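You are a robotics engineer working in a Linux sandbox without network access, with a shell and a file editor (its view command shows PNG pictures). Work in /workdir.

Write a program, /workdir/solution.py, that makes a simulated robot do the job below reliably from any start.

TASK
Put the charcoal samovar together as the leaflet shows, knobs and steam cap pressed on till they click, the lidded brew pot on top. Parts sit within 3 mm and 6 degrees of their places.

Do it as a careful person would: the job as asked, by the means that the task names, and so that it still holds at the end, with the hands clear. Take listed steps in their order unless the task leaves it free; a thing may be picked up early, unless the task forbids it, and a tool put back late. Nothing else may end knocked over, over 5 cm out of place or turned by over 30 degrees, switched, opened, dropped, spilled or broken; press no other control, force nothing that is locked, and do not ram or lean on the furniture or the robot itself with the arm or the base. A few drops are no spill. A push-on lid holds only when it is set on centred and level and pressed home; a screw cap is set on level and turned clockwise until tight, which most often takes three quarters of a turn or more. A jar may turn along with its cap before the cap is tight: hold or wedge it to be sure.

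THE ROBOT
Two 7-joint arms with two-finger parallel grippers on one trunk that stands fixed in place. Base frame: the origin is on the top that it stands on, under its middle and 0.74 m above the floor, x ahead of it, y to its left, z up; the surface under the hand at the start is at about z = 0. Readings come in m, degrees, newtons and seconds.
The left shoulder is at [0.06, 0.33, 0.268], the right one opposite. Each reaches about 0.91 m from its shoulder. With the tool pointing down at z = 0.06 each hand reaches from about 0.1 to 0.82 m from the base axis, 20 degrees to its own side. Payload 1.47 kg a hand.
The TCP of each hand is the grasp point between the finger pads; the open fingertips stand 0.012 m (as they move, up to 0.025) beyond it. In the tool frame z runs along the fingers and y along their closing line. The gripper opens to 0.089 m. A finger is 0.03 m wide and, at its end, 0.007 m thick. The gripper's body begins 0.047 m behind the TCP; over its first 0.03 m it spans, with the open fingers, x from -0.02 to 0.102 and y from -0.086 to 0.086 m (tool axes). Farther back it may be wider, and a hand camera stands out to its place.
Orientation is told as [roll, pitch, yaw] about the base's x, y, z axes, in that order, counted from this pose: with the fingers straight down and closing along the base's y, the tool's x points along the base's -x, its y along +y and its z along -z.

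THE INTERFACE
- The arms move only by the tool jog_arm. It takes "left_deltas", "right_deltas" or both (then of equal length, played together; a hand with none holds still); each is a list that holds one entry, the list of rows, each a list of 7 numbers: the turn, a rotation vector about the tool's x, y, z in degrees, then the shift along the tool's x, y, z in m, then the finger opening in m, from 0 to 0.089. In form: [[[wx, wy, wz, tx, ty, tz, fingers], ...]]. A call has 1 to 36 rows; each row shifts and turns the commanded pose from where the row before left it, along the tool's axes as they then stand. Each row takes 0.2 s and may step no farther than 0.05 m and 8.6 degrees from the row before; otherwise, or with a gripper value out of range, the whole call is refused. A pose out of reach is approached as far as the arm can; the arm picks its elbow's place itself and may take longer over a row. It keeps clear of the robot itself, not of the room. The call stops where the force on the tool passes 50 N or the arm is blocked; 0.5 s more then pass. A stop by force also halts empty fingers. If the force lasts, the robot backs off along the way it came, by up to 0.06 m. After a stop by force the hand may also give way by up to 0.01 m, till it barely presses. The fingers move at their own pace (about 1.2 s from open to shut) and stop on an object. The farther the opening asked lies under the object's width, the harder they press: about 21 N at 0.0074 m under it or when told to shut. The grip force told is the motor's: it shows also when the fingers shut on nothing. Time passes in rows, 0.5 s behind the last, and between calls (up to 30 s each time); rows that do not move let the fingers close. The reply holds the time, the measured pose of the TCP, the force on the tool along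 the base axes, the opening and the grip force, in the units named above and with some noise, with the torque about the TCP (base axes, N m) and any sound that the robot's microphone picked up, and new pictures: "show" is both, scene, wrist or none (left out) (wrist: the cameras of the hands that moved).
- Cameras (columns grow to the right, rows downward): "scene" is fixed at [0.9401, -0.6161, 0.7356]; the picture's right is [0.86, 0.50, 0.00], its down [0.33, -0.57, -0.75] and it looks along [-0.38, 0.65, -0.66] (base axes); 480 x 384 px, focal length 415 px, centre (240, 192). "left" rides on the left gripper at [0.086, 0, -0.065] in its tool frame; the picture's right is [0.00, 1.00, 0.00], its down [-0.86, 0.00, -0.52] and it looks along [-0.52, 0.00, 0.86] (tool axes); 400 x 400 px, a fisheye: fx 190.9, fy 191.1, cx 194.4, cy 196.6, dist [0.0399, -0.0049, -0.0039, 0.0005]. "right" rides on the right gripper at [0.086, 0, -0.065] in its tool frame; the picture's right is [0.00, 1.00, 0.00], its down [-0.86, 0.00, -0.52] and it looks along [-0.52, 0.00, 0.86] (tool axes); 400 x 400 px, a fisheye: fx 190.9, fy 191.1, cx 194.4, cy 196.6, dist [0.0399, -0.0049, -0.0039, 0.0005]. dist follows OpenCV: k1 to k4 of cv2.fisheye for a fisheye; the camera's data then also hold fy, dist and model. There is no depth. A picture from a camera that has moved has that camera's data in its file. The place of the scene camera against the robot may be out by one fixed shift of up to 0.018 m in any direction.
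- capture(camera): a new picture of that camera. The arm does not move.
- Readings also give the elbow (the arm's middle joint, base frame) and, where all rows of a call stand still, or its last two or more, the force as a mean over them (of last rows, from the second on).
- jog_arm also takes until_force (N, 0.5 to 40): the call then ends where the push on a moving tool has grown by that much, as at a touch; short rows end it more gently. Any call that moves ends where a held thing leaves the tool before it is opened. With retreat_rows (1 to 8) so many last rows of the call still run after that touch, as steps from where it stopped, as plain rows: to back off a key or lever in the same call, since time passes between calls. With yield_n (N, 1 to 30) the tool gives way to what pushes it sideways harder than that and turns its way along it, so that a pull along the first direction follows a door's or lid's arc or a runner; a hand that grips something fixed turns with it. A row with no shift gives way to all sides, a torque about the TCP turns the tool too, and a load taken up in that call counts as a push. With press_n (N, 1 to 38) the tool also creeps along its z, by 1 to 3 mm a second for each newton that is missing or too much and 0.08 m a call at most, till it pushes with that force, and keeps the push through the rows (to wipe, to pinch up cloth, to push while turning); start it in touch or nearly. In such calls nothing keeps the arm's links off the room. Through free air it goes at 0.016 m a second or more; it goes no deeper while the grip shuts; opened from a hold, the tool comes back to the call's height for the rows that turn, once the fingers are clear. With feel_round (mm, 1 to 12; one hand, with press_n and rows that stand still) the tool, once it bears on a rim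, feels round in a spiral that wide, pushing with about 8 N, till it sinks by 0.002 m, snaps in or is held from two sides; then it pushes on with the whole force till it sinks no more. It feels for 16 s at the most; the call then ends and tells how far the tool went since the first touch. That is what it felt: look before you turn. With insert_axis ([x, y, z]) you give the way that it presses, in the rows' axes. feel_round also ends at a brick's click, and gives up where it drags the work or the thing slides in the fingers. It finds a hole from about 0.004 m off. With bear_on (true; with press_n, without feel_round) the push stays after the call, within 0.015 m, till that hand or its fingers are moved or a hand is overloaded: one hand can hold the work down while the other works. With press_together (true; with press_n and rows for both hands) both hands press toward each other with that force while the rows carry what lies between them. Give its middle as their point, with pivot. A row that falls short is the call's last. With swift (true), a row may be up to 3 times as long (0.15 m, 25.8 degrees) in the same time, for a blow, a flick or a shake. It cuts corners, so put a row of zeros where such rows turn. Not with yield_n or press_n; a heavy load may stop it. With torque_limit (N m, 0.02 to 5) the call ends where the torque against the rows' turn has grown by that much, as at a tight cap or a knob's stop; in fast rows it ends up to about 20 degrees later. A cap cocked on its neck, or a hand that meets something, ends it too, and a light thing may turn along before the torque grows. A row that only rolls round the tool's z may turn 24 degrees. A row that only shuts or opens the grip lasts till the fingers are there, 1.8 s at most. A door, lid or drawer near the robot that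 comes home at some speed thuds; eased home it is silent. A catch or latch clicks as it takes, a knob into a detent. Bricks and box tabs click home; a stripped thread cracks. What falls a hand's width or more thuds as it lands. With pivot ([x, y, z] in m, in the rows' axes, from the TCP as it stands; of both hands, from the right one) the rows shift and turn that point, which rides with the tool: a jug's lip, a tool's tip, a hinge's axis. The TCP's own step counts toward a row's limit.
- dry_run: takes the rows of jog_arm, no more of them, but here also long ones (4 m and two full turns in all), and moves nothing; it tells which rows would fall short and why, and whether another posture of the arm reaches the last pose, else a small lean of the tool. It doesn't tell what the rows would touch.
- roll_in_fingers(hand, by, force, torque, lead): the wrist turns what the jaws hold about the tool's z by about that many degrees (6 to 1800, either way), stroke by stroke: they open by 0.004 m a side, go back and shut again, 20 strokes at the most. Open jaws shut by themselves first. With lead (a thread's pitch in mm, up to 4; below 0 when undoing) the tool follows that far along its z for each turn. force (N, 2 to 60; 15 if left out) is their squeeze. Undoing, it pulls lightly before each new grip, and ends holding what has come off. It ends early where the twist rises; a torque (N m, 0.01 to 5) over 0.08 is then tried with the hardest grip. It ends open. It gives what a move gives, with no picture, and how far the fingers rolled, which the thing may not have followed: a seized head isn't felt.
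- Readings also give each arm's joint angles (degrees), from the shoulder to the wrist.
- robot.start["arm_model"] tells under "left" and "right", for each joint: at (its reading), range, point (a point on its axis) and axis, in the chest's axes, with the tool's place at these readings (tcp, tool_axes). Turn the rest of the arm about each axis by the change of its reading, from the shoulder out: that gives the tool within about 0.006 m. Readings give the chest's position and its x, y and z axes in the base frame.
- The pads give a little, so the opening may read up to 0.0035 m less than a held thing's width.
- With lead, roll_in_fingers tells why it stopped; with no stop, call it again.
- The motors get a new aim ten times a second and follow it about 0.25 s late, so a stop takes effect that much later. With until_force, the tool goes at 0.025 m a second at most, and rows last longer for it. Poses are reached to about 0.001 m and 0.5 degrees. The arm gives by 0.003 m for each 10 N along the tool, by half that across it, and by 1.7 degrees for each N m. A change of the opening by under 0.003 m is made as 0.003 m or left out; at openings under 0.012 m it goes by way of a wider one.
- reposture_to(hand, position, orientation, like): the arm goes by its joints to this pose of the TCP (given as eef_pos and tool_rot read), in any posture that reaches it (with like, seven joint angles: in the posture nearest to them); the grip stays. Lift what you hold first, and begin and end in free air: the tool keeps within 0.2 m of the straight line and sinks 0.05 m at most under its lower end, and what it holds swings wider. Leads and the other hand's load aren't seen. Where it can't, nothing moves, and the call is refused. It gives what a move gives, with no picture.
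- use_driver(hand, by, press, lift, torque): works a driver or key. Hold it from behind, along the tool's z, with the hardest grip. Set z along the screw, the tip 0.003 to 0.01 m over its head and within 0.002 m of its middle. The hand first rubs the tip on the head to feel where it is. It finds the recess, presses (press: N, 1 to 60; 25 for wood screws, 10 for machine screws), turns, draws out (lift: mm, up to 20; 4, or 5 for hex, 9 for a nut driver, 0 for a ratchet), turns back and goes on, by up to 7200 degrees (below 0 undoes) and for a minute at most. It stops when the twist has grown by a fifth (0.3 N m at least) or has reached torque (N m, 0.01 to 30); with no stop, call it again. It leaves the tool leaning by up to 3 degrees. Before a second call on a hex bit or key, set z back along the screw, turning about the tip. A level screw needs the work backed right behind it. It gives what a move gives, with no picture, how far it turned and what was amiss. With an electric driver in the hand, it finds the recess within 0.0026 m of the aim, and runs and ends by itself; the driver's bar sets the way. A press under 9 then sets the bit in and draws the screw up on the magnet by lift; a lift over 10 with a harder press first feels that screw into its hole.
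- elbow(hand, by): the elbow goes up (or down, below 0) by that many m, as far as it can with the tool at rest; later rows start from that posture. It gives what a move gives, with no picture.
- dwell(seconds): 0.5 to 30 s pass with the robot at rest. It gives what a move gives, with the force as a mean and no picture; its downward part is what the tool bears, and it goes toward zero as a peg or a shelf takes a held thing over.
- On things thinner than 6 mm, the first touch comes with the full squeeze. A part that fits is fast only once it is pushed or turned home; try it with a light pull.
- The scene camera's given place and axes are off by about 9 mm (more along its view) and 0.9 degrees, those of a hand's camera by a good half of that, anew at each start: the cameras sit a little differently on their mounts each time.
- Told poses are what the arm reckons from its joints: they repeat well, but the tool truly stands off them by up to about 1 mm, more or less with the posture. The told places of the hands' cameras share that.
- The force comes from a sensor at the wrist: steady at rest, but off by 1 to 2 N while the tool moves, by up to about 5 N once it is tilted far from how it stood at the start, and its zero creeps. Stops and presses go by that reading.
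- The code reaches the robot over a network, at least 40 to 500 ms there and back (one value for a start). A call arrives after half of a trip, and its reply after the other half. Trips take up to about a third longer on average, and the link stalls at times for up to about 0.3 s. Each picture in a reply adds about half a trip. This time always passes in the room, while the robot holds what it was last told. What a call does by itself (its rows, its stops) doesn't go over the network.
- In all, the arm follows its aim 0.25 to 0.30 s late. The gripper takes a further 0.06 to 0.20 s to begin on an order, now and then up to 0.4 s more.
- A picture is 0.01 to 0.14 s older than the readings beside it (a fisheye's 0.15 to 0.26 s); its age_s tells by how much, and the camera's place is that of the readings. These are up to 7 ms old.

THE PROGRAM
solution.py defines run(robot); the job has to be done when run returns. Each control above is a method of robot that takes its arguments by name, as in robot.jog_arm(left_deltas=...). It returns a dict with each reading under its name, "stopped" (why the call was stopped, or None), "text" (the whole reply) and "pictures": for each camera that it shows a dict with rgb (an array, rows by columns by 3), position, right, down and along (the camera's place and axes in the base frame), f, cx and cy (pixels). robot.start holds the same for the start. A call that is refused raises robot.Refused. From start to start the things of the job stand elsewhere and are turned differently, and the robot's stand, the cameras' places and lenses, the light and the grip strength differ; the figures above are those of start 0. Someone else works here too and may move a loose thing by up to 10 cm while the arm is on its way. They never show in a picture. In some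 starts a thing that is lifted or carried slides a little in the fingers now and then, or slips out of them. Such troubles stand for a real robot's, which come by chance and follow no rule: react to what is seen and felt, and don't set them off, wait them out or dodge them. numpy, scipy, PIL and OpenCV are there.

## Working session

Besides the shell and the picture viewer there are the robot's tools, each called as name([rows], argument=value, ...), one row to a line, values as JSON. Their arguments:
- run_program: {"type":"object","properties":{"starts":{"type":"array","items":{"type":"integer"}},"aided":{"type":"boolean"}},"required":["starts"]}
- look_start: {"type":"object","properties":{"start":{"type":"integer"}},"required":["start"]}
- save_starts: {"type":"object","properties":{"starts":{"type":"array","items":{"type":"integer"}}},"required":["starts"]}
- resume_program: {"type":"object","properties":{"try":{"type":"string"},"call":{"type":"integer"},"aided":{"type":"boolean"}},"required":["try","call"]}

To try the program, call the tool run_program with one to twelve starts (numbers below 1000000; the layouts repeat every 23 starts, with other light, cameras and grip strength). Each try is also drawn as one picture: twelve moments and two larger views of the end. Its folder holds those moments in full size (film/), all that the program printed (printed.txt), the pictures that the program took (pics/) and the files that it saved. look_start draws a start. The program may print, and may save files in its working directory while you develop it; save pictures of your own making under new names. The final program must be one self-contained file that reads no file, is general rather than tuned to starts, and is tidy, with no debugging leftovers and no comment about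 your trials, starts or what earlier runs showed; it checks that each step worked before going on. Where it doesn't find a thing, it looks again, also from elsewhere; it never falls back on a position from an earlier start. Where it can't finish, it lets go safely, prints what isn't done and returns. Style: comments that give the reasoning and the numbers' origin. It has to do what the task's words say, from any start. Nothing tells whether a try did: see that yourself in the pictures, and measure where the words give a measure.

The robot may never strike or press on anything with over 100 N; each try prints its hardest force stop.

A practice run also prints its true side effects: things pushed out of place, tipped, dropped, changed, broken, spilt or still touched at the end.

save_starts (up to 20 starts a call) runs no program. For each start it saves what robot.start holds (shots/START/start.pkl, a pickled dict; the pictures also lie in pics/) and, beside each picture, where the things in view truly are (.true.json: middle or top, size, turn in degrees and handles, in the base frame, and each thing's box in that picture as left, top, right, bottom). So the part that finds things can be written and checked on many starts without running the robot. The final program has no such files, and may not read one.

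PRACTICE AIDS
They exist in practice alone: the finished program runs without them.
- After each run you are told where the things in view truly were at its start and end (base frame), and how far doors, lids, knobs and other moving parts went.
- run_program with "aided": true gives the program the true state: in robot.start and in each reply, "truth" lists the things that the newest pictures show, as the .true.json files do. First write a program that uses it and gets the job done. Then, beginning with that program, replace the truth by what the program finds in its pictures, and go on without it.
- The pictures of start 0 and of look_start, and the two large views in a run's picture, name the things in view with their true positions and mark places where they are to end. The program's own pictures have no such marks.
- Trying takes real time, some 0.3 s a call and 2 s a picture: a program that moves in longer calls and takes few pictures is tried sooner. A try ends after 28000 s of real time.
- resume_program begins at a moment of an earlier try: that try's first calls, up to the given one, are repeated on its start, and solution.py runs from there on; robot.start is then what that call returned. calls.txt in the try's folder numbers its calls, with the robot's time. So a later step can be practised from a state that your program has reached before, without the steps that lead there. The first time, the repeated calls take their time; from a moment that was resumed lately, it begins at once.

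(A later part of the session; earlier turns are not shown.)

```bash
cd /workdir && cat src/50_arm.py src/55_scene.py; cat tmp/harness.py; cat tmp/rl.py; cat tmp/pt.py; cat tmp/v5.py
```

```text
# ---------------------------------------------------------------- the arms

DOWN = np.diag([-1.0, 1.0, -1.0])  # the tool's axes at roll = pitch = yaw = 0


class Trouble(Exception):
    """A step did not go as it should."""


class Surprise(Trouble):
    """The things do not lie as they are believed to."""


class Chain:
    """Kinematics of one arm, from the joint axes that the robot tells."""

    def __init__(self, model, chest):
        self.at = np.array(model['at'])
        self.points = chest(model['point'])
        self.axes = unit(np.array(model['axis'])) @ chest.R.T
        u, _, vt = np.linalg.svd(np.array(model['tool_axes']).T)
        self.tool = chest @ Pose(model['tcp'], u @ vt)
        self.shoulder = self.points[0]
        self.side = np.sign(self.shoulder[1])

    def forward(self, joints):
        """The tool's pose, and a point and the direction of each joint axis."""
        R, p, points, axes = np.eye(3), np.zeros(3), [], []
        for point, axis, change in zip(self.points, self.axes, joints - self.at):
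            points.append(R @ point + p)
            axes.append(R @ axis)
            R = R @ turn(axis * change)
            p = points[-1] - R @ point
        return Pose(p, R) @ self.tool, np.array(points), np.array(axes)

    def solve(self, pose):
        """Joint angles for the pose with the elbow straight up (third joint at 0), or None."""
        wrist = pose.p - 0.247 * pose.axis - self.shoulder
        if np.linalg.norm(wrist) > 0.72:  # the links from the shoulder to the wrist, laid end to end
            return None
        yaw = bearing((swing(pose.axis, -Z) @ pose.R @ DOWN)[:, 0])
        joints = np.array([-self.side * bearing(wrist), 20, 0, 100, 0, 60,
                           self.side * ((yaw - bearing(wrist)) % 360 - 180)])
        used = [0, 1, 3, 4, 5, 6]
        for _ in range(12):
            tool, points, axes = self.forward(joints)
            error = np.concatenate([pose.p - tool.p, 0.3 * cv2.Rodrigues(pose.R @ tool.R.T)[0].ravel()])
            if np.linalg.norm(error) < 0.0005:
                joints[6] = (joints[6] + 180) % 360 - 180
                return joints
            slope = np.hstack([np.cross(axes, tool.p - points), 0.3 * axes])[used]
            step = np.degrees(np.linalg.solve(slope @ slope.T + 2e-5 * np.eye(6), slope @ error))
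            joints[used] += step * min(1, 25 / np.abs(step).max())
        return None


class Link:
    """The robot, its newest readings, and whether it has heard a click."""

    def __init__(self, robot):
        self.robot, self.reading, self.clicked = robot, robot.start, False

    def call(self, tool, **arguments):
        """Tells why the call was stopped, or None."""
        try:
            self.reading = getattr(self.robot, tool)(**arguments)
        except self.robot.Refused as refusal:
            raise Trouble(f'{tool} was refused: {refusal}') from refusal
        self.clicked |= any(sound in str(self.reading.get('heard')) for sound in ('snap', 'click'))
        return self.reading['stopped']


class Arm:
    """One hand, its camera and the moves that it can make. load is the held part, in the tool frame."""

    def __init__(self, link, name):
        self.link, self.name, self.camera = link, name, Camera()
        start = link.reading
        self.chain = Chain(start['arm_model'][name], Pose(start['chest position'], np.array(start['chest axes']).T))
        self.opening, self.load, self.load_width, self.taken_at = WIDE, None, 0, None
        self.berth = Pose([0.3, self.chain.side * 0.47, 0.33], turn(Z * 180) @ DOWN)  # beside the leaflet, out of the way

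    def read(self, key):
        return np.array(self.link.reading[f'{self.name}_{key}'])

    @property
    def pose(self):
        R = Rotation.from_euler('xyz', self.read('tool_rot'), degrees=True).as_matrix()
        return Pose(self.read('eef_pos'), R @ DOWN)

    @property
    def width(self):
        return float(self.read('grip_width'))

    @property
    def gripping(self):
        """The pads give by up to 3.5 mm; fingers that have closed farther have lost the part."""
        return self.width > self.load_width - 0.0035

    @property
    def parked(self):
        return np.linalg.norm(self.pose.p - self.berth.p) < 0.02

    @property
    def held(self):
        """The load in the base frame."""
        return Thing(self.load.kind, self.pose @ self.load.pose)

    @property
    def grasp(self):
        return Grasp(self.load.pose.inv, round(self.load_width, 4), 0)

    def look(self):
        picture = self.link.robot.capture(camera=self.name)['pictures'][self.name]
        return View(picture, self.camera, self.pose, self.width)

    def jog(self, steps, **options):
        """Play rows of turn and shift with the present opening; tells why they were stopped, or None."""
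        rows = [[*map(float, step), float(self.opening)] for step in steps]
        return self.link.call('jog_arm', **{f'{self.name}_deltas': [rows]}, **options)

    def set_opening(self, opening):
        """A row that only moves the fingers lasts till they are there."""
        if opening != self.opening:
            self.opening = opening
            self.jog([np.zeros(6)])

    def check(self, stopped, goal):
        """A move must end at its goal with the load in the hand; one that is out of reach ends without a word."""
        if self.load and not self.gripping:
            raise Trouble(f'the {self.load.kind.name} slipped out of the fingers')
        if stopped:
            raise Surprise(f'the {self.name} arm was stopped: {stopped}')
        if goal and np.linalg.norm(self.pose.p - goal.p) > 0.005:
            raise Trouble(f'the {self.name} arm fell short')

    def move(self, goal, step=0.03, touch=None):
        """Go straight to the goal, a step (m) a row. With touch, stop at that force (N), and tell if it came."""
        start = self.pose
        twist, shift = turn_of(start.R.T @ goal.R), goal.p - start.p
        n = int(max(np.linalg.norm(shift) / step, np.linalg.norm(twist) / 5)) + 1
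        steps = [np.r_[twist / n, shift / n @ start.R @ turn(twist * k / n)] for k in range(n)] + [np.zeros(6)]
        for first in range(0, n, 35):
            stopped = self.jog(steps[first:first + 35 + (first + 35 >= n)], **{'until_force': touch} if touch else {})
            touched = bool(touch and stopped and 'as was asked' in stopped)
            self.check(not touched and stopped, not touched and first + 35 >= n and goal)
            if touched:
                return True
        return False

    def off(self, goal):
        """How far the tool is from the goal, in mm or degrees, whichever is more."""
        return max(np.linalg.norm(self.pose.p - goal.p) / MM, np.linalg.norm(turn_of(self.pose.R.T @ goal.R)))

    def creep(self, goal, step, force):
        """Go a way that should be free, and back off if it is not."""
        start = self.pose
        if self.off(goal) > 1.5 and self.move(goal, step, force):
            self.move(self.pose.shifted(0.01 * unit(start.p - goal.p)))
            raise Surprise(f'the {self.name} hand met something on its way')

    def settle(self, goal, within):
        """A move ends up to 1.7 mm off; a second and third bring the tool within half a millimetre."""
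        for _ in range(3):
            if self.off(goal) > within:
                self.move(goal, 0.01)

    def press_down(self, force):
        """From a touch, push straight down till something clicks or that force is reached, and ease off again.
        The arm gives by 0.3 to 0.6 mm a newton, and outward as well as up, which would tip the samovar: so it is
        led inward as it goes, and each step makes up for the drift and the sideways force of the last."""
        spot, zero = self.pose.p, self.read('ft_force')
        inward, gone, rest = unit(at_height(self.chain.shoulder - spot, 0)), np.zeros(3), [np.zeros(6)]
        for _ in range(20):
            push = self.read('ft_force') - zero
            if self.link.clicked or push[2] > force or spot[2] - self.pose.p[2] > 0.008:
                break
            step = np.clip((force - push[2]) * 0.3 * MM, 1.5 * MM, 4 * MM) * (0.3 * inward - Z)
            step += at_height(0.7 * (spot - self.pose.p) + 0.12 * MM * push, 0)
            gone += step
            if self.jog([np.r_[0, 0, 0, step @ self.pose.R]] + rest):
                return  # a stop has eased off already
        self.jog([np.r_[0, 0, 0, -gone @ self.pose.R / 4]] * 4 + rest)

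    def let_go(self, opening):
        """Open, and draw back along the fingers."""
        self.load = None
        self.set_opening(opening)
        self.move(self.pose.shifted(-HOVER * self.pose.axis), 0.008)

    def swing_to(self, goal, joints):
        """Go by the joints. Unlike a jog, which lets the elbow wander sideways, this keeps it up."""
        orientation = Rotation.from_matrix(goal.R @ DOWN).as_euler('xyz', degrees=True)
        self.check(self.link.call('reposture_to', hand=self.name, position=goal.p.tolist(),
                                  orientation=orientation.tolist(), like=joints.tolist()), goal)
# ---------------------------------------------------------------- what is known of the table

class Scene:
    """The things as they are believed to lie. Parts are loose, placed on the samovar, or in a hand and in no list."""

    def __init__(self):
        self.samovar = self.leaflet = self.fixtures = None
        self.boards, self.loose, self.placed = [], [], []
        self.whole = SAMOVAR

    def things(self, *but):
        known = [self.samovar, self.leaflet, self.fixtures, *self.boards, *self.loose, *self.placed]
        return [thing for thing in known if thing and thing not in but]

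    @property
    def assembly(self):
        """The samovar and what is on it, as one thing."""
        return Thing(self.whole, self.samovar.pose)

    @property
    def top(self):
        return self.whole.high[2]

    def set_placed(self, parts):
        self.placed = parts
        pieces = [piece.moved(self.samovar.pose.inv @ part.pose) for part in parts for piece in part.kind.shape.pieces]
        self.whole = Kind(SAMOVAR.name, SAMOVAR.shape.pieces + pieces, 2, period=360)

    def move_samovar(self, pose):
        for part in self.placed:
            part.pose = pose @ self.samovar.pose.inv @ part.pose
        self.samovar.pose = pose

    def ground(self, points):
        """The height of the table or board under points; or of the ring lid, on which a small part can come to lie."""
        height = np.zeros(points.shape[:-1])
        for board in self.boards:
            local = abs(board.pose.inv(points))
            height[(local[..., 0] < BOARD_HALF[0] * MM) & (local[..., 1] < BOARD_HALF[1] * MM)] = BOARD_TOP * MM
        for lid in (part for part in self.placed if part.kind is LID):
            height[span(points, lid.pose.p) < 0.045] = lid.pose.p[2] + 0.014
        return height

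    def floor(self, points):
        """How low a hand may go. Before the things are found, it stays over the samovar's 0.15 m and, near the
        robot, over the leaflet's 0.265 m. Later it keeps over the tea glasses that stand beyond the left board."""
        if not self.boards:
            return np.where(points[..., 0] < FIELD[0, 0] + 0.02, 0.275, 0.155)
        beyond = points[..., 1] > max(board.pose.p[1] for board in self.boards) + 0.26
        return np.where(beyond, 0.11, self.ground(points))

    def space(self, *but):
        return Space(self.things(*but), self.floor)


class Space:
    """The room that some things and the floor leave for a hand and its arm."""

    EASY = 0.008  # more room than this round the hand is no gain

    def __init__(self, things, floor):
        self.floor, self.strains = floor, {}
        self.points = np.asfortranarray(np.vstack([np.zeros((0, 3))] + [thing.cloud for thing in things]))
        # The leaflet is found to within a centimetre or so, and a touch high up could tip it.
        self.slack = np.concatenate([[]] + [np.minimum(thing.cloud[:, 2] / 12, 0.015) * (thing.kind is LEAFLET)
                                            for thing in things])
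        self.tall = np.flatnonzero(self.points[:, 2] > 0.08)[::5]

    def height(self, tool, hand):
        """Of the hand's lowest corner over the floor."""
        corners = tool(hand.corners)
        return (corners[:, 2] - self.floor(corners)).min()

    def room(self, tool, hand, shifts=((0, 0, 0),), most=EASY):
        """The narrowest gap between the things and the hand at that pose, shifted in these ways."""
        shifts = np.array(shifts) @ tool.R
        local = tool.R.T @ (self.points.T - tool.p[:, None])

        def within(points, slack, low, high):
            outside = np.maximum(low[:, None] - points, points - high[:, None])
            return np.flatnonzero(np.maximum(np.maximum(*outside[:2]), outside[2]) < most + slack)

        near = within(local, self.slack, hand.low + shifts.min(0), hand.high + shifts.max(0))
        local, slack = local[:, near], self.slack[near]
        for shift in shifts:
            if most > 0:
                near = within(local, slack, hand.low + shift, hand.high + shift)
                most = (hand.distance(local[:, near].T - shift) - slack[near]).min(initial=most)
        return most

    def link_room(self, chain, joints):
        """The narrowest gap between the things and the arm's links, which are 55 mm in radius."""
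        room = 1
        for a, b in pairwise(chain.forward(joints)[1][[0, 2, 3, 4, 6]]):
            off = self.points[self.tall] - a
            off -= np.clip(off @ (b - a) / ((b - a) @ (b - a)), 0, 1)[:, None] * (b - a)
            room = (np.linalg.norm(off, axis=1) - self.slack[self.tall] - 0.055).min(initial=room)
        return room

    def strain(self, arm, tool):
        """0 for an easy posture, growing towards the limits, inf beyond them. The limits keep off the stretched
        elbow, the straight wrist (where the arm flips), the ends of the joints' ranges, the things and the parked
        hand. A hand that leans sideways needs some of the last joint's range to rise. Like poses share one answer."""
        key = arm.name, *np.round(tool.p / 0.01), *np.round(tool.R.ravel() / 0.03)
        if key not in self.strains:
            q = arm.chain.solve(tool)
            margins = np.array([-1] if q is None else [
                q[3] - 30, 172 - q[3], q[5] - 14, 150 - q[5], 110 - abs(q[4]), 168 - abs(q[6]) - abs(q[4]) / 2,
                self.link_room(arm.chain, q) / MM, 220 + arm.chain.side * tool.p[1] / MM])
            self.strains[key] = np.inf if margins.min() < 0 else (np.maximum(1 - margins / 25, 0) ** 2).sum()
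        return self.strains[key]

    def access(self, tool, width, rise, clearances):
        """The cost of the narrow places for a hand that carries a part straight up or down by rise, and that
        comes or goes along its fingers, opened by one of the clearances; and the best opening."""
        carrying = self.room(tool, hand_at(width), np.arange(0, rise + MM, 0.0125)[:, None] * Z)
< truncated lines 312-316 >
...gers begin to add up to a touch.
            cost = (1 - room / self.EASY) ** 2 + 2 * max(1 - room / 0.003, 0) + 0.3 * k
            if room > 0.001 and cost < best[0]:
                best = cost, opening
            if room == carrying:
                break
        return best


# ================================================================ development harness (not part of the final program)
import pickle as _pickle, time as _time, traceback as _tb
np.set_printoptions(precision=1, suppress=True, linewidth=200)
_KIND = {'ring lid': LID, 'samovar crown': CROWN, 'brew pot lid': POT_LID, 'little brew pot': POT, 'wooden grip': GRIP,
         'copper flue': FLUE, 'steam cap': CAP, 'black lid knob': KNOB, 'tap key': KEY, 'charcoal samovar': SAMOVAR,
         'samovar leaflet': LEAFLET, 'polishing board': BOARD, 'drying board': BOARD}


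_real = {}
_RESUME = None


class _Spy:
    def __init__(s, robot):
        s.r, s.Refused, s.log, s.truth, s.n, s.pics = robot, robot.Refused, [], [], 0, 0
        s.start = robot.start
        s.log.append(('start', {}, s.slim(robot.start)))
        s.t = 0

    def slim(s, r):
        r = dict(r)
        if r.get('pictures'):
            r['pictures'] = {k: {**p, 'rgb': cv2.imencode('.png', p['rgb'])[1]} for k, p in r['pictures'].items()}
        return r

    def __getattr__(s, name):
        def call(**a):
            s.n += 1
            t0 = _time.time()
            try:
                r = getattr(s.r, name)(**a)
                _real.setdefault(name, np.zeros(3))[:] += 1, _time.time() - t0, (r.get('t') or s.t) - s.t
            except s.Refused as e:
                s.log.append((name, a, str(e)))
                raise
            s.log.append((name, a, s.slim(r)))
            s.t = r.get('t') or s.t
            if name == 'capture':
                s.truth = r.get('truth') or []
                s.pics += 1
            if r.get('heard'):
                _say('HEARD', r['heard'])
            return r
        return call


def _say(*a):
    print(f'[{_spy.n:4d} {_spy.t:5.0f}s]', *a)


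def _vs(thing):
    """belief minus truth"""
    kind = thing.kind
    us = [u for u in _spy.truth if _KIND.get(u['name']) is kind]
    if not us:
        return 'truth?'
    mid = thing.pose([0, -0.0284, 0.075]) if kind is SAMOVAR else thing.middle
    u = min(us, key=lambda u: np.linalg.norm(u['centre'] - mid))
    txt = f"d{(mid - u['centre']) * 1e3}"
    if kind is GRIP:
        return txt + f" yaw{(bearing(thing.pose.axis) - u['yaw']) % 180 - 90:.1f} tilt {90 - angle(thing.pose.axis, Z):.1f}"
    tl = angle(thing.pose.axis, Z)
    if tl > 0.1 or u['tilt']:
        txt += f" tilt {tl:.1f}/{u['tilt']}"
    if kind.period:
        txt += f" yaw{(bearing(thing.pose.R[:, 0]) - u['yaw'] + kind.period / 2) % kind.period - kind.period / 2:.1f}"
    return txt


def _wrap(owner, name, after):
    get = (lambda: globals()[name]) if owner is None else (lambda: getattr(owner, name))
    f = get()
    static = owner is not None and isinstance(owner.__dict__[name], staticmethod)

    def g(*a, **k):
        r = f(*a, **k)
        try:
            after(r, *a, **k)
        except Exception as e:
            print('harness', name, repr(e))
        return r
    if owner is None:
        globals()[name] = g
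    else:
        setattr(owner, name, staticmethod(g) if static else g)


_lean = lambda R: round(angle(R[:, 2], -Z))
_last = {}
_wrap(Job, 'bears_out', lambda r, s, v, o: _last.update(b=[np.round(support(t, v, h), 2).tolist() for t, h in ((s, o), (Thing(FITTINGS, s.pose), o + [s]))]))
_wrap(Job, 'calibrate', lambda r, j, arm: _say('calibrated', arm.name, arm.camera.mount.p * 1e3, turn_of(arm.camera.mount.R), _last['b'], _vs(j.scene.samovar)))
_wrap(Job, 'take_bearings', lambda r, j: [_say('  ', t.kind.name, t.middle * 1e3, 'tilt', round(angle(t.pose.axis, Z)), 'yaw', round(bearing(t.pose.R[:, 0]))) for t in j.scene.things()])
_wrap(None, 'examine', lambda r, g, v, o, gr: _say('examine', g.kind.name, r[0].middle * 1e3, 'merit %.2f' % r[1], _vs(r[0])))
_wrap(Job, 'seek', lambda r, j, *a: _say('SOUGHT', r.kind.name, r.middle * 1e3))
_wrap(Job, 'refind_samovar', lambda r, j: _say('REFOUND', j.scene.samovar.pose.p * 1e3, _last['b'], _vs(j.scene.samovar)))
_wrap(Job, 'choose', lambda r, j, *a: _say('plan', r[0].kind.name, 'ASIDE tilt %d' % angle(r[1].placing.pose.axis, Z) if r[2] else 'seat', r[1].arm.name, 'cost %.1f' % r[1].cost, 'lean', _lean((r[0].pose @ r[1].grasp.pose).R), _lean((r[1].placing.pose @ r[1].grasp.pose).R), 'w', r[1].grasp.width * 1e3, 'open', round(r[1].opening * 1e3), round(r[1].placing.opening * 1e3), 'gcost %.2f' % r[1].grasp.cost))
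_wrap(Job, 'take', lambda r, j, p, pl: _say('  taken', 'w %.1f' % (pl.arm.width * 1e3), 'grip', pl.arm.read('gripper_force'), 'hover', _vs(p)))
_wrap(None, 'find_load', lambda r, h, v, o, l: _say('  load' if l else '  rest', 'share %.2f' % r[1], 'moved', (r[0].middle - h.middle) @ v.tool.R * 1e3, turn_of(r[0].pose.R @ h.pose.R.T) @ v.tool.R, _vs(r[0])))
_wrap(Job, 'track_samovar', lambda r, j, v, o: _say('  track', r, _last['b'], _vs(j.scene.samovar)))
_wrap(Arm, 'move', lambda r, a, g, step=0.03, touch=None: r and _say('    touch', touch, 'short by', (a.pose.p - g.p) * 1e3, 'F', a.read('ft_force')))
_wrap(Job, 'sits', lambda r, j, p, s: difference(p, j.seat_of(s))[0] < 0.02 and _say('  sits', r, j.scene.samovar.pose.R.T @ (p.middle - j.seat_of(s)(p.kind.middle)) * 1e3, 'deg %.1f' % difference(p, j.seat_of(s))[1], _vs(p)))
_wrap(Job, 'advance', lambda r, j, s: r and _say('DONE', s.kind.name, 'cpu %.0f' % _time.process_time()))
_wrap(Job, 'review', lambda r, j: [_say('   REVIEW', t.kind.name, t.middle * 1e3, 'tilt', round(angle(t.pose.axis, Z))) for t in j.scene.loose])
_wrap(Job, 'put_aside', lambda r, j, a, d: _say('  put aside', j.scene.loose[-1].middle * 1e3, 'tilt', round(angle(j.scene.loose[-1].pose.axis, Z))))
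_wrap(Arm, 'press_down', lambda r, a, f: [_say('     press', np.array(x[a.name + '_eef_pos']) * 1e3, np.array(x[a.name + '_ft_force']), x['stopped'] or '') for x in (l[2] for l in _spy.log[_last['p']:])])
_wrap(Arm, 'move', lambda r, *a, **k: _last.update(p=len(_spy.log) - 1))
_KINDS = {k.name: k for k in (*_KIND.values(), FIXTURES)}
_pack = lambda t: (t.kind.name, t.pose.p, t.pose.R)
_unpack = lambda d: Thing(_KINDS[d[0]], Pose(*d[1:]))
_marks = {}
_advance, _bearings, _do = Job.advance, Job.take_bearings, Job.do


def _adv(j, step):
    s = j.scene
    _marks[_spy.n] = dict(fixed=[_pack(t) for t in (s.samovar, s.leaflet, s.fixtures, *s.boards)], loose=[_pack(t) for t in s.loose], placed=[_pack(t) for t in s.placed],
                          arms=[(a.camera.mount.p, a.camera.mount.R, a.opening) for a in j.arms], surveys=j.surveys)
    _say('-- step', len(s.placed), step.kind.name)
    return _advance(j, step)


def _restore(j):
    m, s = _pickle.load(open(_RESUME[0], 'rb'))[_RESUME[1]], j.scene
    s.samovar, s.leaflet, s.fixtures, *s.boards = map(_unpack, m['fixed'])
    s.loose = list(map(_unpack, m['loose']))
    s.set_placed(list(map(_unpack, m['placed'])))
    j.surveys, _spy.n = m['surveys'], _RESUME[1]
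    for a, (p, R, o) in zip(j.arms, m['arms']):
        a.camera.mount, a.opening = Pose(p, R), o


Job.advance = _adv
Job.do = lambda j, step: _do(j, step) if step is STEPS[len(j.scene.placed)] else None
Job.take_bearings = lambda j: _restore(j) if _RESUME else _bearings(j)
_run = run


def run(robot):
    global _spy
    _spy = _Spy(robot)
    try:
        _run(_spy)
    except Exception:
        print(_tb.format_exc())
    finally:
        _say('END', _real, 'pictures', _spy.pics, 'cpu %.0f' % _time.process_time())
        if type(robot).__name__ != 'Replay':
            _pickle.dump(_spy.log, open('log.pkl', 'wb'))
            _pickle.dump(_marks, open('marks.pkl', 'wb'))
"""a logged run: views, scene at a checkpoint"""
from dd import *
import sol
KINDS={k.name:k for k in (*KIND.values(),FIXTURES)}
class Run:
    def __init__(s,run):
        s.dir=glob.glob(f'/workdir/runs/{run}*')[0]; s.L=pickle.load(open(s.dir+'/log.pkl','rb')); s.M=pickle.load(open(s.dir+'/marks.pkl','rb'))
    def reading(s,n):
        while isinstance(s.L[n][2],str) or s.L[n][0]=='capture': n-=1
        return s.L[n][2]
    def job(s,n):
        """state at the last checkpoint before call n, readings of call n"""
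        class R: start=s.L[0][2]
        j=Job(R); m=s.M[max(k for k in s.M if k<=n)] if any(k<=n for k in s.M) else s.M[min(s.M)]; sc=j.scene; un=lambda d:Thing(KINDS[d[0]],Pose(*d[1:]))
        sc.samovar,sc.leaflet,sc.fixtures,*sc.boards=map(un,m['fixed']); sc.loose=list(map(un,m['loose'])); sc.set_placed(list(map(un,m['placed'])))
        for a,(p,Rm,o) in zip(j.arms,m['arms']): a.camera.mount,a.opening=Pose(p,Rm),o
        j.link.reading=s.reading(n); s.j=j; return j
    def view(s,n):
        h=s.L[n][1]['camera']; p=dict(s.L[n][2]['pictures'][h]); p['rgb']=cv2.imdecode(p['rgb'],1); l=s.reading(n)
        return View(p,next(a for a in s.j.arms if a.name==h).camera,tool_of(l,h),l[h+'_grip_width'])
    def views(s,n,count):
        return [s.view(k) for k in [k for k in range(n+1) if s.L[k][0]=='capture'][-count:]]
    def truth(s,n,kind):
        return [u for u in s.L[n][2].get('truth',[]) if KIND.get(u['name']) is kind]
def whole(v,things,n=600):
    im=cv2.resize(v.rgb,(n,n),interpolation=cv2.INTER_CUBIC)
    for t in things: dots(im,(outline(t,v,[o for o in things if o is not t])[1]+.5)*n/400-.5)
    return im
"""offline planner test"""
from dd import *
import time,json,types
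class FakeLink:
    def __init__(s,st): s.reading=pickle.load(open(f'shots/{st}/start.pkl','rb'))
def setpose(arm,pose,w=None):
    r=arm.link.reading; r[arm.name+'_eef_pos']=pose.p; r[arm.name+'_tool_rot']=Rotation.from_matrix(pose.R@DOWN).as_euler('xyz',degrees=True)
    q=arm.chain.solve(pose); r[arm.name+'_joint angles']=q
    if w is not None: r[arm.name+'_grip_width']=w
def drop(t,sc):
    t.pose=t.pose.shifted(-Z*(t.cloud[:,2]-sc.ground(t.cloud)).min()); 
    if not t.kind.period: t.pose=spun(t,bearing(t.pose.R[2])).pose
F=pickle.load(open('tmp/found.pkl','rb')); 
def scene_of(st,rng):
    T={}
    for c in ['scene','left','right']:
        for t in json.load(open(f'shots/{st}/pics/000_{c}.true.json'))['things']: T.setdefault(t['name'],{})[tuple(t['centre'])]=t
    T={n:list(v.values()) for n,v in T.items()}; sc=Scene(); sc.samovar=Thing(SAMOVAR,tpose(T['charcoal samovar'][0])); sc.leaflet=Thing(LEAFLET,tpose(T['samovar leaflet'][0]))
    y=sc.samovar.pose.p[1]
    pb=tpose(T['polishing board'][0]) if 'polishing board' in T else Pose([.54,y-.28,0],turn(Z*90))
    db=tpose(T['drying board'][0]) if 'drying board' in T else Pose([.54,pb.p[1]+.55,0],turn(Z*90))
    if st in F and st not in(1,15):
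        for n,p,R in F[st]:
            if n=='polishing board': pb=Pose(p,R)
            if n=='drying board': db=Pose(p,R)
    sc.boards=[Thing(BOARD,pb),Thing(BOARD,db)]; sc.fixtures=Thing(FIXTURES,pb)
    for n,L in T.items():
        k=KIND[n]
        if k in(SAMOVAR,LEAFLET,BOARD): continue
        for u in L:
            t=Thing(k,tpose(u))
            if u['tilt']>3 and k is not GRIP:
                R=turn((heading(rng.uniform(0,360)) if k is not KEY else t.pose.R[:,0]*rng.choice([-1,1]))*u['tilt'])@t.pose.R; t.pose=Pose(u['centre']-R@k.middle,R); drop(t,sc)
            else: drop(t,sc)
            sc.loose.append(t)
    return sc
def lean(R): return angle(R[:,2],-Z)
def play(st,seed=0,mod=None,sc=None):
    rng=np.random.default_rng(seed*100+st); sc=sc or scene_of(st,rng); link=FakeLink(st); out=[]; ok=True
    job=Job.__new__(Job); job.link=link; job.scene=sc; arms=job.arms=[Arm(link,n) for n in('left','right')]
    for a in arms: setpose(a,a.berth)
    if mod: mod(sc,rng)
    def go(arm,goal,op):
        try: plan_route(sc,arm,goal,op)
        except Trouble:
            out.append('NOROUTE'); pickle.dump(([(t.kind.name,t.pose) for t in sc.things()],len(sc.placed),arm.name,arm.pose,arm.width,arm.load and (arm.load.kind.name,arm.load.pose),goal,op),open(f'tmp/noroute{st}.pkl','wb'))
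        setpose(arm,goal,None if arm.load else op)
    job.go=go
    for a in arms: a.look=lambda:None
    def locate(kind,near):
        part=min((p for p in sc.loose if p.kind is kind),key=lambda p:np.linalg.norm(p.middle-near))
        V=job.look_at(part.middle,.13+kind.radius,3,(58,45,72),part)
        if len(V)<3: out.append(f'V{len(V)}')
        return part
    job.locate=locate
    for step in STEPS:
        t0=time.time()
        for k in range(6):
            mine=part=locate(step.kind,job.seat_of(step).p)
            try: part,plan,dest=job.choose(part,step)
            except Trouble: out.append(f'{part.kind.name} STUCK t{angle(part.pose.axis,Z):.0f}'); ok=False; break
            how=('N>' if part is not mine else 'R>') if dest else ''; rise=(dest or onto(sc,part,job.seat_of(step))).rise
            pick=part.pose@plan.grasp.pose; put=plan.placing.pose@plan.grasp.pose; arm=plan.arm
            out.append(f"{how}{part.kind.name[-4:]}:{arm.name[0]}{plan.cost:.1f}/{lean(pick.R):.0f}/{lean(put.R):.0f}"+(f"/t{angle(plan.placing.pose.axis,Z):.0f}" if how else '')+('E' if abs(plan.grasp.pose.R[2,1])>.9 else ''))
            job.travel(arm,pick.shifted(-HOVER*pick.axis),plan.opening); sc.loose.remove(part); arm.load=Thing(part.kind,plan.grasp.pose.inv); setpose(arm,pick.shifted(Z*LIFT),plan.grasp.width)
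            job.travel(arm,put.shifted(Z*rise)); arm.load=None; setpose(arm,put.shifted(-HOVER*put.axis),plan.placing.opening)
            part.pose=plan.placing.pose; sc.loose.append(part)
            if not dest: break
            tl=angle(part.pose.axis,Z)
            if tl<30 or(tl>150 and part.kind.reversible): part.pose=turned_about_middle(part,swing(part.pose.axis,Z*np.sign(part.pose.axis[2]))).pose
            elif tl>100: part.pose=turned_about_middle(part,swing(part.pose.axis,unit(at_height(part.pose.axis,0.1)))).pose
            drop(part,sc)
        else: out.append('LOOP'); ok=False
        part=mine; part.pose=job.seat_of(step)
        if step.kind in(CAP,KNOB):
            arm,tool=plan_press(sc,arms,part); job.travel(arm,tool.shifted(Z*.02),0); out.append(f'P{lean(tool.R):.0f}')
        else:
            V=job.look_at(part.middle,.13+part.kind.radius,2,(45,58,35),part)
        sc.loose.remove(part); sc.set_placed(sc.placed+[part])
        if time.time()-t0>12: out.append(f'[{time.time()-t0:.0f}s]')
    job.park(arms)
    print(st,'OK' if ok else 'FAIL',sc.samovar.pose.p[:2],' '.join(out),flush=True)
if __name__=='__main__':
    for st in map(int,sys.argv[1:]): play(st)
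from rl import *
r=Run('018'); ims=[]
for n,m in ((73,73),(233,233)):
    j=r.job(n); S=j.scene.samovar
    for v in r.views(m,2):
        c=min((S.pose([s*.088,0,.128]) for s in(-1,1)),key=lambda c:np.linalg.norm(c-v.tool.p))
        ims+=[crop(v,c,.045,330)[0],draw(v,[S],c,.045,330)]
sheet(ims,4,'tmp/a.png')
```

```bash
cd /workdir && cat src/40_sight.py
```

```text
# ---------------------------------------------------------------- pictures

# Where things may lie: the part of the table top between the robot's feet and the far edge, x and y in m.
FIELD = np.array([(0.25, -0.58), (0.78, 0.52)])

# Colour clusters, measured on sample pictures under many lights. A colour is log R, log R/G and log G/B, less the
# same for the table's wood in that picture, which takes out the exposure and the colour cast.
# Each row: material, share, mean, and the lower triangle of the Cholesky factor of the scatter.
CLUSTERS = [
    (WOOD, 0.89, (0.03, -0.01, -0.01), (0.103, -0.025, 0.029, -0.010, 0.041, 0.041)),
    (WOOD, 0.11, (-0.34, 0.05, 0.03), (0.173, -0.014, 0.038, -0.019, 0.042, 0.043)),
    (FLOOR, 1.00, (-0.10, 0.17, 0.25), (0.099, -0.026, 0.030, -0.021, 0.028, 0.043)),
    (BRASS, 0.37, (-0.03, 0.06, 0.34), (0.220, -0.099, 0.057, -0.132, 0.146, 0.156)),
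    (BRASS, 0.35, (-0.35, 0.26, 0.78), (0.136, -0.024, 0.092, -0.076, 0.174, 0.157)),
    (BRASS, 0.18, (-0.54, 0.29, 0.78), (0.199, -0.031, 0.098, -0.030, 0.190, 0.207)),
    (BRASS, 0.09, (-0.87, 0.50, 1.03), (0.251, -0.065, 0.104, 0.281, -0.071, 0.184)),
    (BLACK, 0.49, (-1.11, -0.10, -0.20), (0.600, -0.032, 0.047, -0.046, 0.021, 0.053)),
    (BLACK, 0.33, (-1.19, 0.09, 0.03), (0.637, -0.047, 0.082, 0.006, 0.139, 0.113)),
    (BLACK, 0.18, (-2.02, 0.48, 0.03), (0.498, 0.125, 0.245, 0.327, -0.185, 0.122)),
    (BROWN, 0.73, (-0.56, 0.30, 0.17), (0.248, -0.108, 0.085, -0.116, 0.076, 0.103)),
    (BROWN, 0.27, (-1.00, 0.42, 0.40), (0.241, -0.078, 0.107, -0.015, 0.125, 0.194)),
    (COPPER, 0.32, (-0.23, 0.36, 0.29), (0.217, -0.175, 0.138, -0.198, 0.144, 0.075)),
    (COPPER, 0.68, (-0.27, 0.67, 0.73), (0.108, -0.019, 0.051, -0.027, 0.083, 0.075)),
    (WHITE, 0.78, (0.16, -0.16, -0.29), (0.116, -0.021, 0.032, -0.023, 0.031, 0.033)),
    (WHITE, 0.22, (-0.29, -0.04, -0.15), (0.260, -0.035, 0.062, -0.041, 0.089, 0.051)),
    (BLUE, 1.00, (-0.78, -0.13, -0.45), (0.482, 0.031, 0.137, 0.150, 0.155, 0.077)),
    (TIN, 1.00, (-1.53, -0.08, -0.11), (0.491, -0.018, 0.069, -0.019, 0.059, 0.087))]


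def tones(rgb):
    """The 8 keeps the grain of dark pixels from swamping their colour."""
    red, green, blue = np.moveaxis(np.log(rgb + np.float32(8)), -1, 0)
    return np.stack([red, red - green, green - blue], -1)


def likelihoods(colours):
    """The density of each colour under each material; the small constant stands for glints and reflections."""
    density = np.full((FLOOR + 1, len(colours)), 0.003, np.float32)
    for material, share, mean, (a, b, c, d, e, f) in CLUSTERS:
        z = (colours - np.float32(mean)) @ np.linalg.inv([(a, 0, 0), (b, c, 0), (d, e, f)]).T.astype(np.float32)
        density[material] += share / (15.7 * a * c * f) * np.exp(-0.5 * np.minimum((z * z).sum(1), 60))
    return density


def sample(image, pixels):
    """Bilinear values of an image at pixel positions of any array shape."""
    flat = pixels.reshape(-1, 2).astype(np.float32)
    grid = np.resize(flat, (len(flat) // 1024 + 1, 1024, 2)) if len(flat) else np.zeros((1, 1, 2), np.float32)
    values = cv2.remap(image, grid, None, cv2.INTER_LINEAR, borderMode=cv2.BORDER_REPLICATE)
    return values.reshape(-1, *image.shape[2:])[:len(flat)].reshape(pixels.shape[:-1] + image.shape[2:])


def lattice(low, high, step):
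    """The points of a plane grid, as an array of rows by columns by (first, second coordinate)."""
    return np.stack(np.meshgrid(*(np.arange(a, b, step) for a, b in zip(low, high))), -1)


def at_height(points, z):
    return np.concatenate([points[..., :2], np.full((*points.shape[:-1], 1), z)], -1)


class Camera:
    """How a hand camera truly sits, against where it is told to be."""

    def __init__(self):
        self.mount = Pose()


class View:
    """One picture of a hand camera, with the pose and the opening of that hand."""

    def __init__(self, picture, camera, tool, width):
        self.camera, self.tool, self.hand = camera, tool, hand_at(round(width, 4))
        u, _, vt = np.linalg.svd(np.column_stack([picture[k] for k in ('right', 'down', 'along')]))
        self.told = Pose(picture['position'], u @ vt)
        self.rgb = picture['rgb']
        self.image = self.rgb.astype(np.float32)
        self.size = np.array(self.rgb.shape[1::-1])
        self.focal = np.array([picture['f'], picture['fy']], np.float32)
        self.centre = np.array([picture['cx'], picture['cy']], np.float32)
        self.dist = [float(k) for k in picture['dist']]

    @property
    def pose(self):
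        return self.told @ self.camera.mount

    def stretch(self, theta):
        k, t = self.dist, theta * theta
        return 1 + t * (k[0] + t * (k[1] + t * (k[2] + t * k[3])))

    def pixels_of(self, local):
        """Where points given in the camera's own axes appear."""
        r = np.sqrt(local[..., 0] ** 2 + local[..., 1] ** 2) + 1e-9
        theta = np.minimum(np.arctan2(r, local[..., 2]), 1.6)
        return local[..., :2] * (theta * self.stretch(theta) / r)[..., None] * self.focal + self.centre

    def project(self, points):
        return self.pixels_of(self.pose.inv(points))

    def rays(self, pixels):
        m = (pixels - self.centre) / self.focal
        theta = r = np.maximum(np.linalg.norm(m, axis=-1, keepdims=True), 1e-12)
        for _ in range(4):
            theta = r / self.stretch(theta)
        return np.concatenate([m * np.sin(theta) / r, np.cos(theta)], -1) @ self.pose.R.T

    def shows(self, pixels):
        """The lens lights a circle of some 210 px; its rim is dim and smeared."""
        inside = (pixels > 3).all(-1) & (pixels < self.size - 4).all(-1)
        return inside & (np.linalg.norm(pixels - self.centre, axis=-1) < 200)

    def hand_depth(self, rays):
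        return self.hand.cast(self.tool.inv(self.pose.p), rays @ self.tool.R)

    def depth(self, rays, things):
        """How far each ray goes before the hand or one of the things stops it."""
        return np.min([self.hand_depth(rays)] + [thing.cast(self.pose.p, rays)[0] for thing in things], 0)

    @cached_property
    def wood(self):
        """The colour of the table: the median over the pixels that look at it, of those that could be wood."""
        pixels = lattice((0, 0), self.size, 5).reshape(-1, 2)
        rays = self.rays(pixels)
        spots = self.pose.p[:2] + rays[:, :2] * self.pose.p[2] / np.maximum(-rays[:, 2:], 0.01)
        colours = tones(sample(self.image, pixels))
        # Under any light the wood has log G/B between 0.2 and 0.5; brass lies above, white and black below.
        good = self.shows(pixels) & (abs(colours[:, 2] - 0.36) < 0.24) & (colours[:, 0] > 4)
        table = good & (spots > (0.1, -0.6)).all(1) & (spots < (0.73, 0.5)).all(1)
        return np.median(colours[table if table.sum() > 50 else good if good.any() else slice(None)], 0)


# ---------------------------------------------------------------- finding things by their colours

class Evidence:
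    """What the colours in a picture say about a further thing, given those that are known.
    With a centre and a radius, only the part of the picture round that ball is used."""

    def __init__(self, view, things, centre=None, radius=None):
        self.view, self.pose = view, view.pose
        low, high = np.zeros(2), view.size
        if centre is not None:
            outline = view.project(centre + radius * SIGHTS)
            low, high = np.clip(outline.min(0), 0, high - 2), np.clip(outline.max(0), 2, high)
        self.step = 1 if np.prod(high - low) < 150 ** 2 else 1.6
        self.corner = np.floor(low).astype(np.float32)
        pixels = lattice(self.corner, np.maximum(high, self.corner + 2), self.step)
        self.rows, self.columns = pixels.shape[:2]
        pixels = pixels.reshape(-1, 2)
        self.rays = view.rays(pixels)
        self.density = likelihoods(tones(sample(view.image, pixels)) - view.wood)
        # Where nothing is known, it is mostly wood, beyond the table the floor, and now and then anything else.
        spots = self.pose.p[0] + self.rays[:, 0] * self.pose.p[2] / np.maximum(-self.rays[:, 2], 0.01)
        self.rival = (0.6 * self.density[WOOD] + np.where(spots > 0.72, 0.4, 0.01) * self.density[FLOOR]
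                      + 0.01 * self.density.sum(0) + 0.004)
        self.depth = np.where(view.shows(pixels), view.hand_depth(self.rays), 0)
        self.depth[np.isfinite(self.depth)] = 0
        for thing in things:
            self.explain(thing)

    def explain(self, thing):
        """From now on the thing hides what is behind it, and its own colour is no news in front of it."""
        distance, material = thing.cast(self.pose.p, self.rays)
        hit = np.flatnonzero(distance < self.depth)
        self.depth[hit] = distance[hit] + 0.002
        if thing.kind is LEAFLET:  # printed in all colours
            self.rival[hit] = self.density[:, hit].max(0)
        else:
            self.rival[hit] = np.maximum(self.density[material[hit], hit], 0.3 * self.rival[hit])
        self.__dict__.pop('odds', None)

    @cached_property
    def odds(self):
        """From -1, surely not that material, to 1."""
        return (self.density - self.rival) / (self.density + self.rival)

    def read(self, local, materials):
        """The odds at points given in the camera's axes, 0 where they can't be seen, and whether they can."""
        column, row = np.moveaxis((self.view.pixels_of(local) - self.corner) / self.step + 0.5, -1, 0)
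        inside = (column >= 0) & (column < self.columns) & (row >= 0) & (row < self.rows)
        index = (row.astype(int) * self.columns + column.astype(int)) * inside
        seen = inside & (np.einsum('...i,...i', local, local) < self.depth[index] ** 2)
        return self.odds[materials, index] * seen, seen


def likeness(kind, middles, turns, evidence):
    """For each guess of where the thing's middle is and how it is turned: the odds summed over the area that it
    would cover in the pictures, and that area. Both are solid angles."""
    points, materials, shown = kind.dots
    points = (points - kind.middle).astype(np.float32)
    score, area = np.zeros((2, len(middles)))
    for e in evidence:
        sight = np.einsum('nij,ni->nj', turns, e.pose.p - middles)
        weight = shown[(sight @ SIGHTS.T).argmax(1)]
        local = points @ (turns.transpose(0, 2, 1) @ e.pose.R).astype(np.float32)
        odds, seen = e.read(local + e.pose.inv(middles).astype(np.float32)[:, None], materials)
        near = 1 / (sight * sight).sum(1)
        score += (weight * odds).sum(1) * near
        area += (weight * seen).sum(1) * near
    return score, area


def climb(kind, middles, turns, evidence, leeway, ground=None, rounds=9, keep=4):
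    """Improve all guesses side by side by a pattern search whose steps shrink from the leeway, dropping the worst
    as it goes. With a ground, each guess is let down onto it. Gives things, the best first."""

    def moved(steps):
        n, tries = steps.shape[:2]
        R = Rotation.from_rotvec(steps[..., 3:].reshape(-1, 3), degrees=True).as_matrix() @ np.repeat(turns, tries, 0)
        p = (middles[:, None] + steps[..., :3]).reshape(-1, 3)
        if ground:
            points = (kind.dots[0] - kind.middle) @ R.transpose(0, 2, 1) + p[:, None]
            p[:, 2] += (ground(points) - points[..., 2]).max(1)
        return p.reshape(n, tries, 3), R.reshape(n, tries, 3, 3), likeness(kind, p, R, evidence)[0].reshape(n, tries)

    middles, turns, scores = (a[:, 0] for a in moved(np.zeros((len(middles), 1, 6))))
    axes = np.diag(leeway)[(leeway > 0) & ((np.arange(6) != 2) | (ground is None))]
    for k in range(rounds):
        order = np.argsort(-scores)[:max(keep, int(20 * 0.65 ** k))]
        middles, turns, scores = middles[order], turns[order], scores[order]
        steps = axes * 0.78 ** k
        probes = moved(np.tile(np.vstack([steps, -steps]), (len(order), 1, 1)))
        ahead, behind = np.split(probes[2], 2, 1)
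        bend = np.maximum(2 * scores[:, None] - ahead - behind, 0.5 * abs(ahead - behind) + 1e-12)
        leap = moved(((0.5 * (ahead - behind) / bend) @ steps)[:, None] * np.array([0.5, 1])[:, None])
        options = [np.concatenate([a[:, None], b, c], 1) for a, b, c in zip((middles, turns, scores), probes, leap)]
        middles, turns, scores = (a[np.arange(len(order)), options[2].argmax(1)] for a in options)
    return [Thing(kind, Pose(middles[i] - turns[i] @ kind.middle, turns[i])) for i in np.argsort(-scores)]


def match(thing, evidence):
    """The thing's summed odds, and their mean over what should be seen of it: near 1 if it is there."""
    score, area = likeness(thing.kind, thing.middle[None], thing.pose.R[None], evidence)
    return score[0], score[0] / (area[0] + 1e-4)


# ---------------------------------------------------------------- fitting things by their edges

def outline(thing, view, others):
    """The thing's edges that show in the view: points, pixels, directions along and across, and weights."""
    shape, pose, eye = thing.kind.shape, thing.pose, view.pose.p
    points, tangents, valid = shape.edges(pose.inv(eye))
    points, tangents = pose(points[valid]), tangents[valid] @ pose.R.T
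    pixels = view.project(points)
    run = (view.project(points + 0.1 * shape.spacing * tangents) - pixels) * 10
    length, distance = np.linalg.norm(run, axis=1), np.linalg.norm(points - eye, axis=1)
    keep = view.shows(pixels) & (length > 0.2)
    keep[keep] = thing.cast(eye, unit(points[keep] - eye))[0] > distance[keep] - 0.0003
    points, pixels, along, length, distance = points[keep], pixels[keep], unit(run[keep]), length[keep], distance[keep]
    across = along[:, ::-1] * (1, -1)
    sides = [view.rays(pixels + s * across) for s in (-1.5, 1.5)]
    keep = np.minimum(*(view.depth(rays, others) for rays in sides)) > distance - 0.001
    # An edge between two materials is sure to show; one within a material only by the shading.
    border = np.not_equal(*(thing.cast(eye, rays)[1] for rays in sides))
    weights = np.minimum(length, 1.5) / 1.5 * np.where(border, 1, 0.25)
    return points[keep], pixels[keep], along[keep], across[keep], weights[keep]


def find_edges(view, pixels, along, across, reach):
    """The offset (px) of the nearby colour step across each model edge, and how clear it is, from 0 to 1."""
    offsets = np.arange(-reach - 1.25, reach + 1.3, 0.5)
    line = pixels[:, None] + offsets[:, None] * across[:, None]
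    profile = sum(sample(view.image, line + k * along[:, None]) for k in (-1, 0, 1)) / 3
    step = np.linalg.norm(profile[:, 3:] - profile[:, :-3], axis=2)
    offsets = offsets[2:-3] + 0.25
    before, here, after = step[:, :-2], step[:, 1:-1], step[:, 2:]
    peaks = here * (here >= before) * (here > after)
    best = np.arange(len(step)), (peaks * np.exp(-0.85 * (offsets / reach) ** 2)).argmax(1)
    fine = 0.25 * (before - after)[best] / np.minimum((before - 2 * here + after)[best], -1e-6)
    # Grain gives steps of up to some 10 grey levels; 35 is a plain edge.
    return offsets[best[1]] + np.clip(fine, -0.25, 0.25), np.minimum(peaks[best] / 35, 1) * (peaks[best] > 10)


def support(thing, views, others):
    """The share of the thing's edges that lie on edges in the pictures, and how much edge (px) was in view."""
    found = total = 0.0
    for view in views:
        _, pixels, along, across, weights = outline(thing, view, others)
        offsets, clarity = find_edges(view, pixels, along, across, 2)
        found += (weights * clarity * np.exp(-0.5 * (offsets / 0.7) ** 2)).sum()
        total += weights.sum()
    return found / (total + 1), 1.5 * total


def fit(thing, views, others, leeway, reaches=(4, 3, 2, 1.5), axes=np.eye(3), pivot=None, calibrate=False):
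    """The thing moved so that its edges lie on those in the pictures. leeway tells how far it may well be off,
    along (m) and about (degrees) the axes, which run through its middle or a pivot in its own frame.
    With calibrate, the mounts of the cameras are corrected as well."""
    thing, pivot = Thing(thing.kind, thing.pose), thing.kind.middle if pivot is None else pivot
    cameras = list(dict.fromkeys(view.camera for view in views)) if calibrate else []
    # The mounts are said to be off by about 5 mm and half a degree.
    prior = np.maximum(np.concatenate([leeway] + [[0.006] * 3 + [0.8] * 3] * len(cameras)), 1e-7)
    gone = np.zeros(len(prior))
    for reach in reaches:
        slopes, errors, weights = [], [], []
        for view in views:
            points, pixels, along, across, weight = outline(thing, view, others)
            offsets, clarity = find_edges(view, pixels, along, across, reach)
            pull = np.column_stack([((view.project(points + 1e-5 * d) - pixels) * across).sum(1) for d in np.eye(3)]) * 1e5
            slope = [pull @ axes, np.radians(np.cross(points - thing.pose(pivot), pull)) @ axes]
            for camera in cameras:
                own = -view.told.R * (camera is view.camera)
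                slope += [pull @ own, np.radians(np.cross(points - view.pose.p, pull)) @ own]
            slopes.append(np.hstack(slope) * prior)
            errors.append(offsets)
            weights.append(weight * clarity ** 2)
        slope, error, weight = np.vstack(slopes), np.concatenate(errors), np.concatenate(weights)
        scale, step = max(0.5, reach / 3), np.zeros(len(prior))
        for _ in range(6):
            # Geman-McClure weights drop the wrong edges; neighbours err together, so four count as one.
            w = weight / (1 + ((error - slope @ step) / scale) ** 2) ** 2 / (4 * scale ** 2)
            step = np.linalg.solve((slope.T * w) @ slope + np.eye(len(prior)), (slope.T * w) @ error - gone)
        gone += step
        step = (step * prior).reshape(-1, 6)
        thing.pose = thing.pose.nudged((step[0].reshape(2, 3) @ axes.T).ravel(), pivot)
        for camera, change in zip(cameras, step[1:]):
            camera.mount = camera.mount.nudged(change)
    return thing
```

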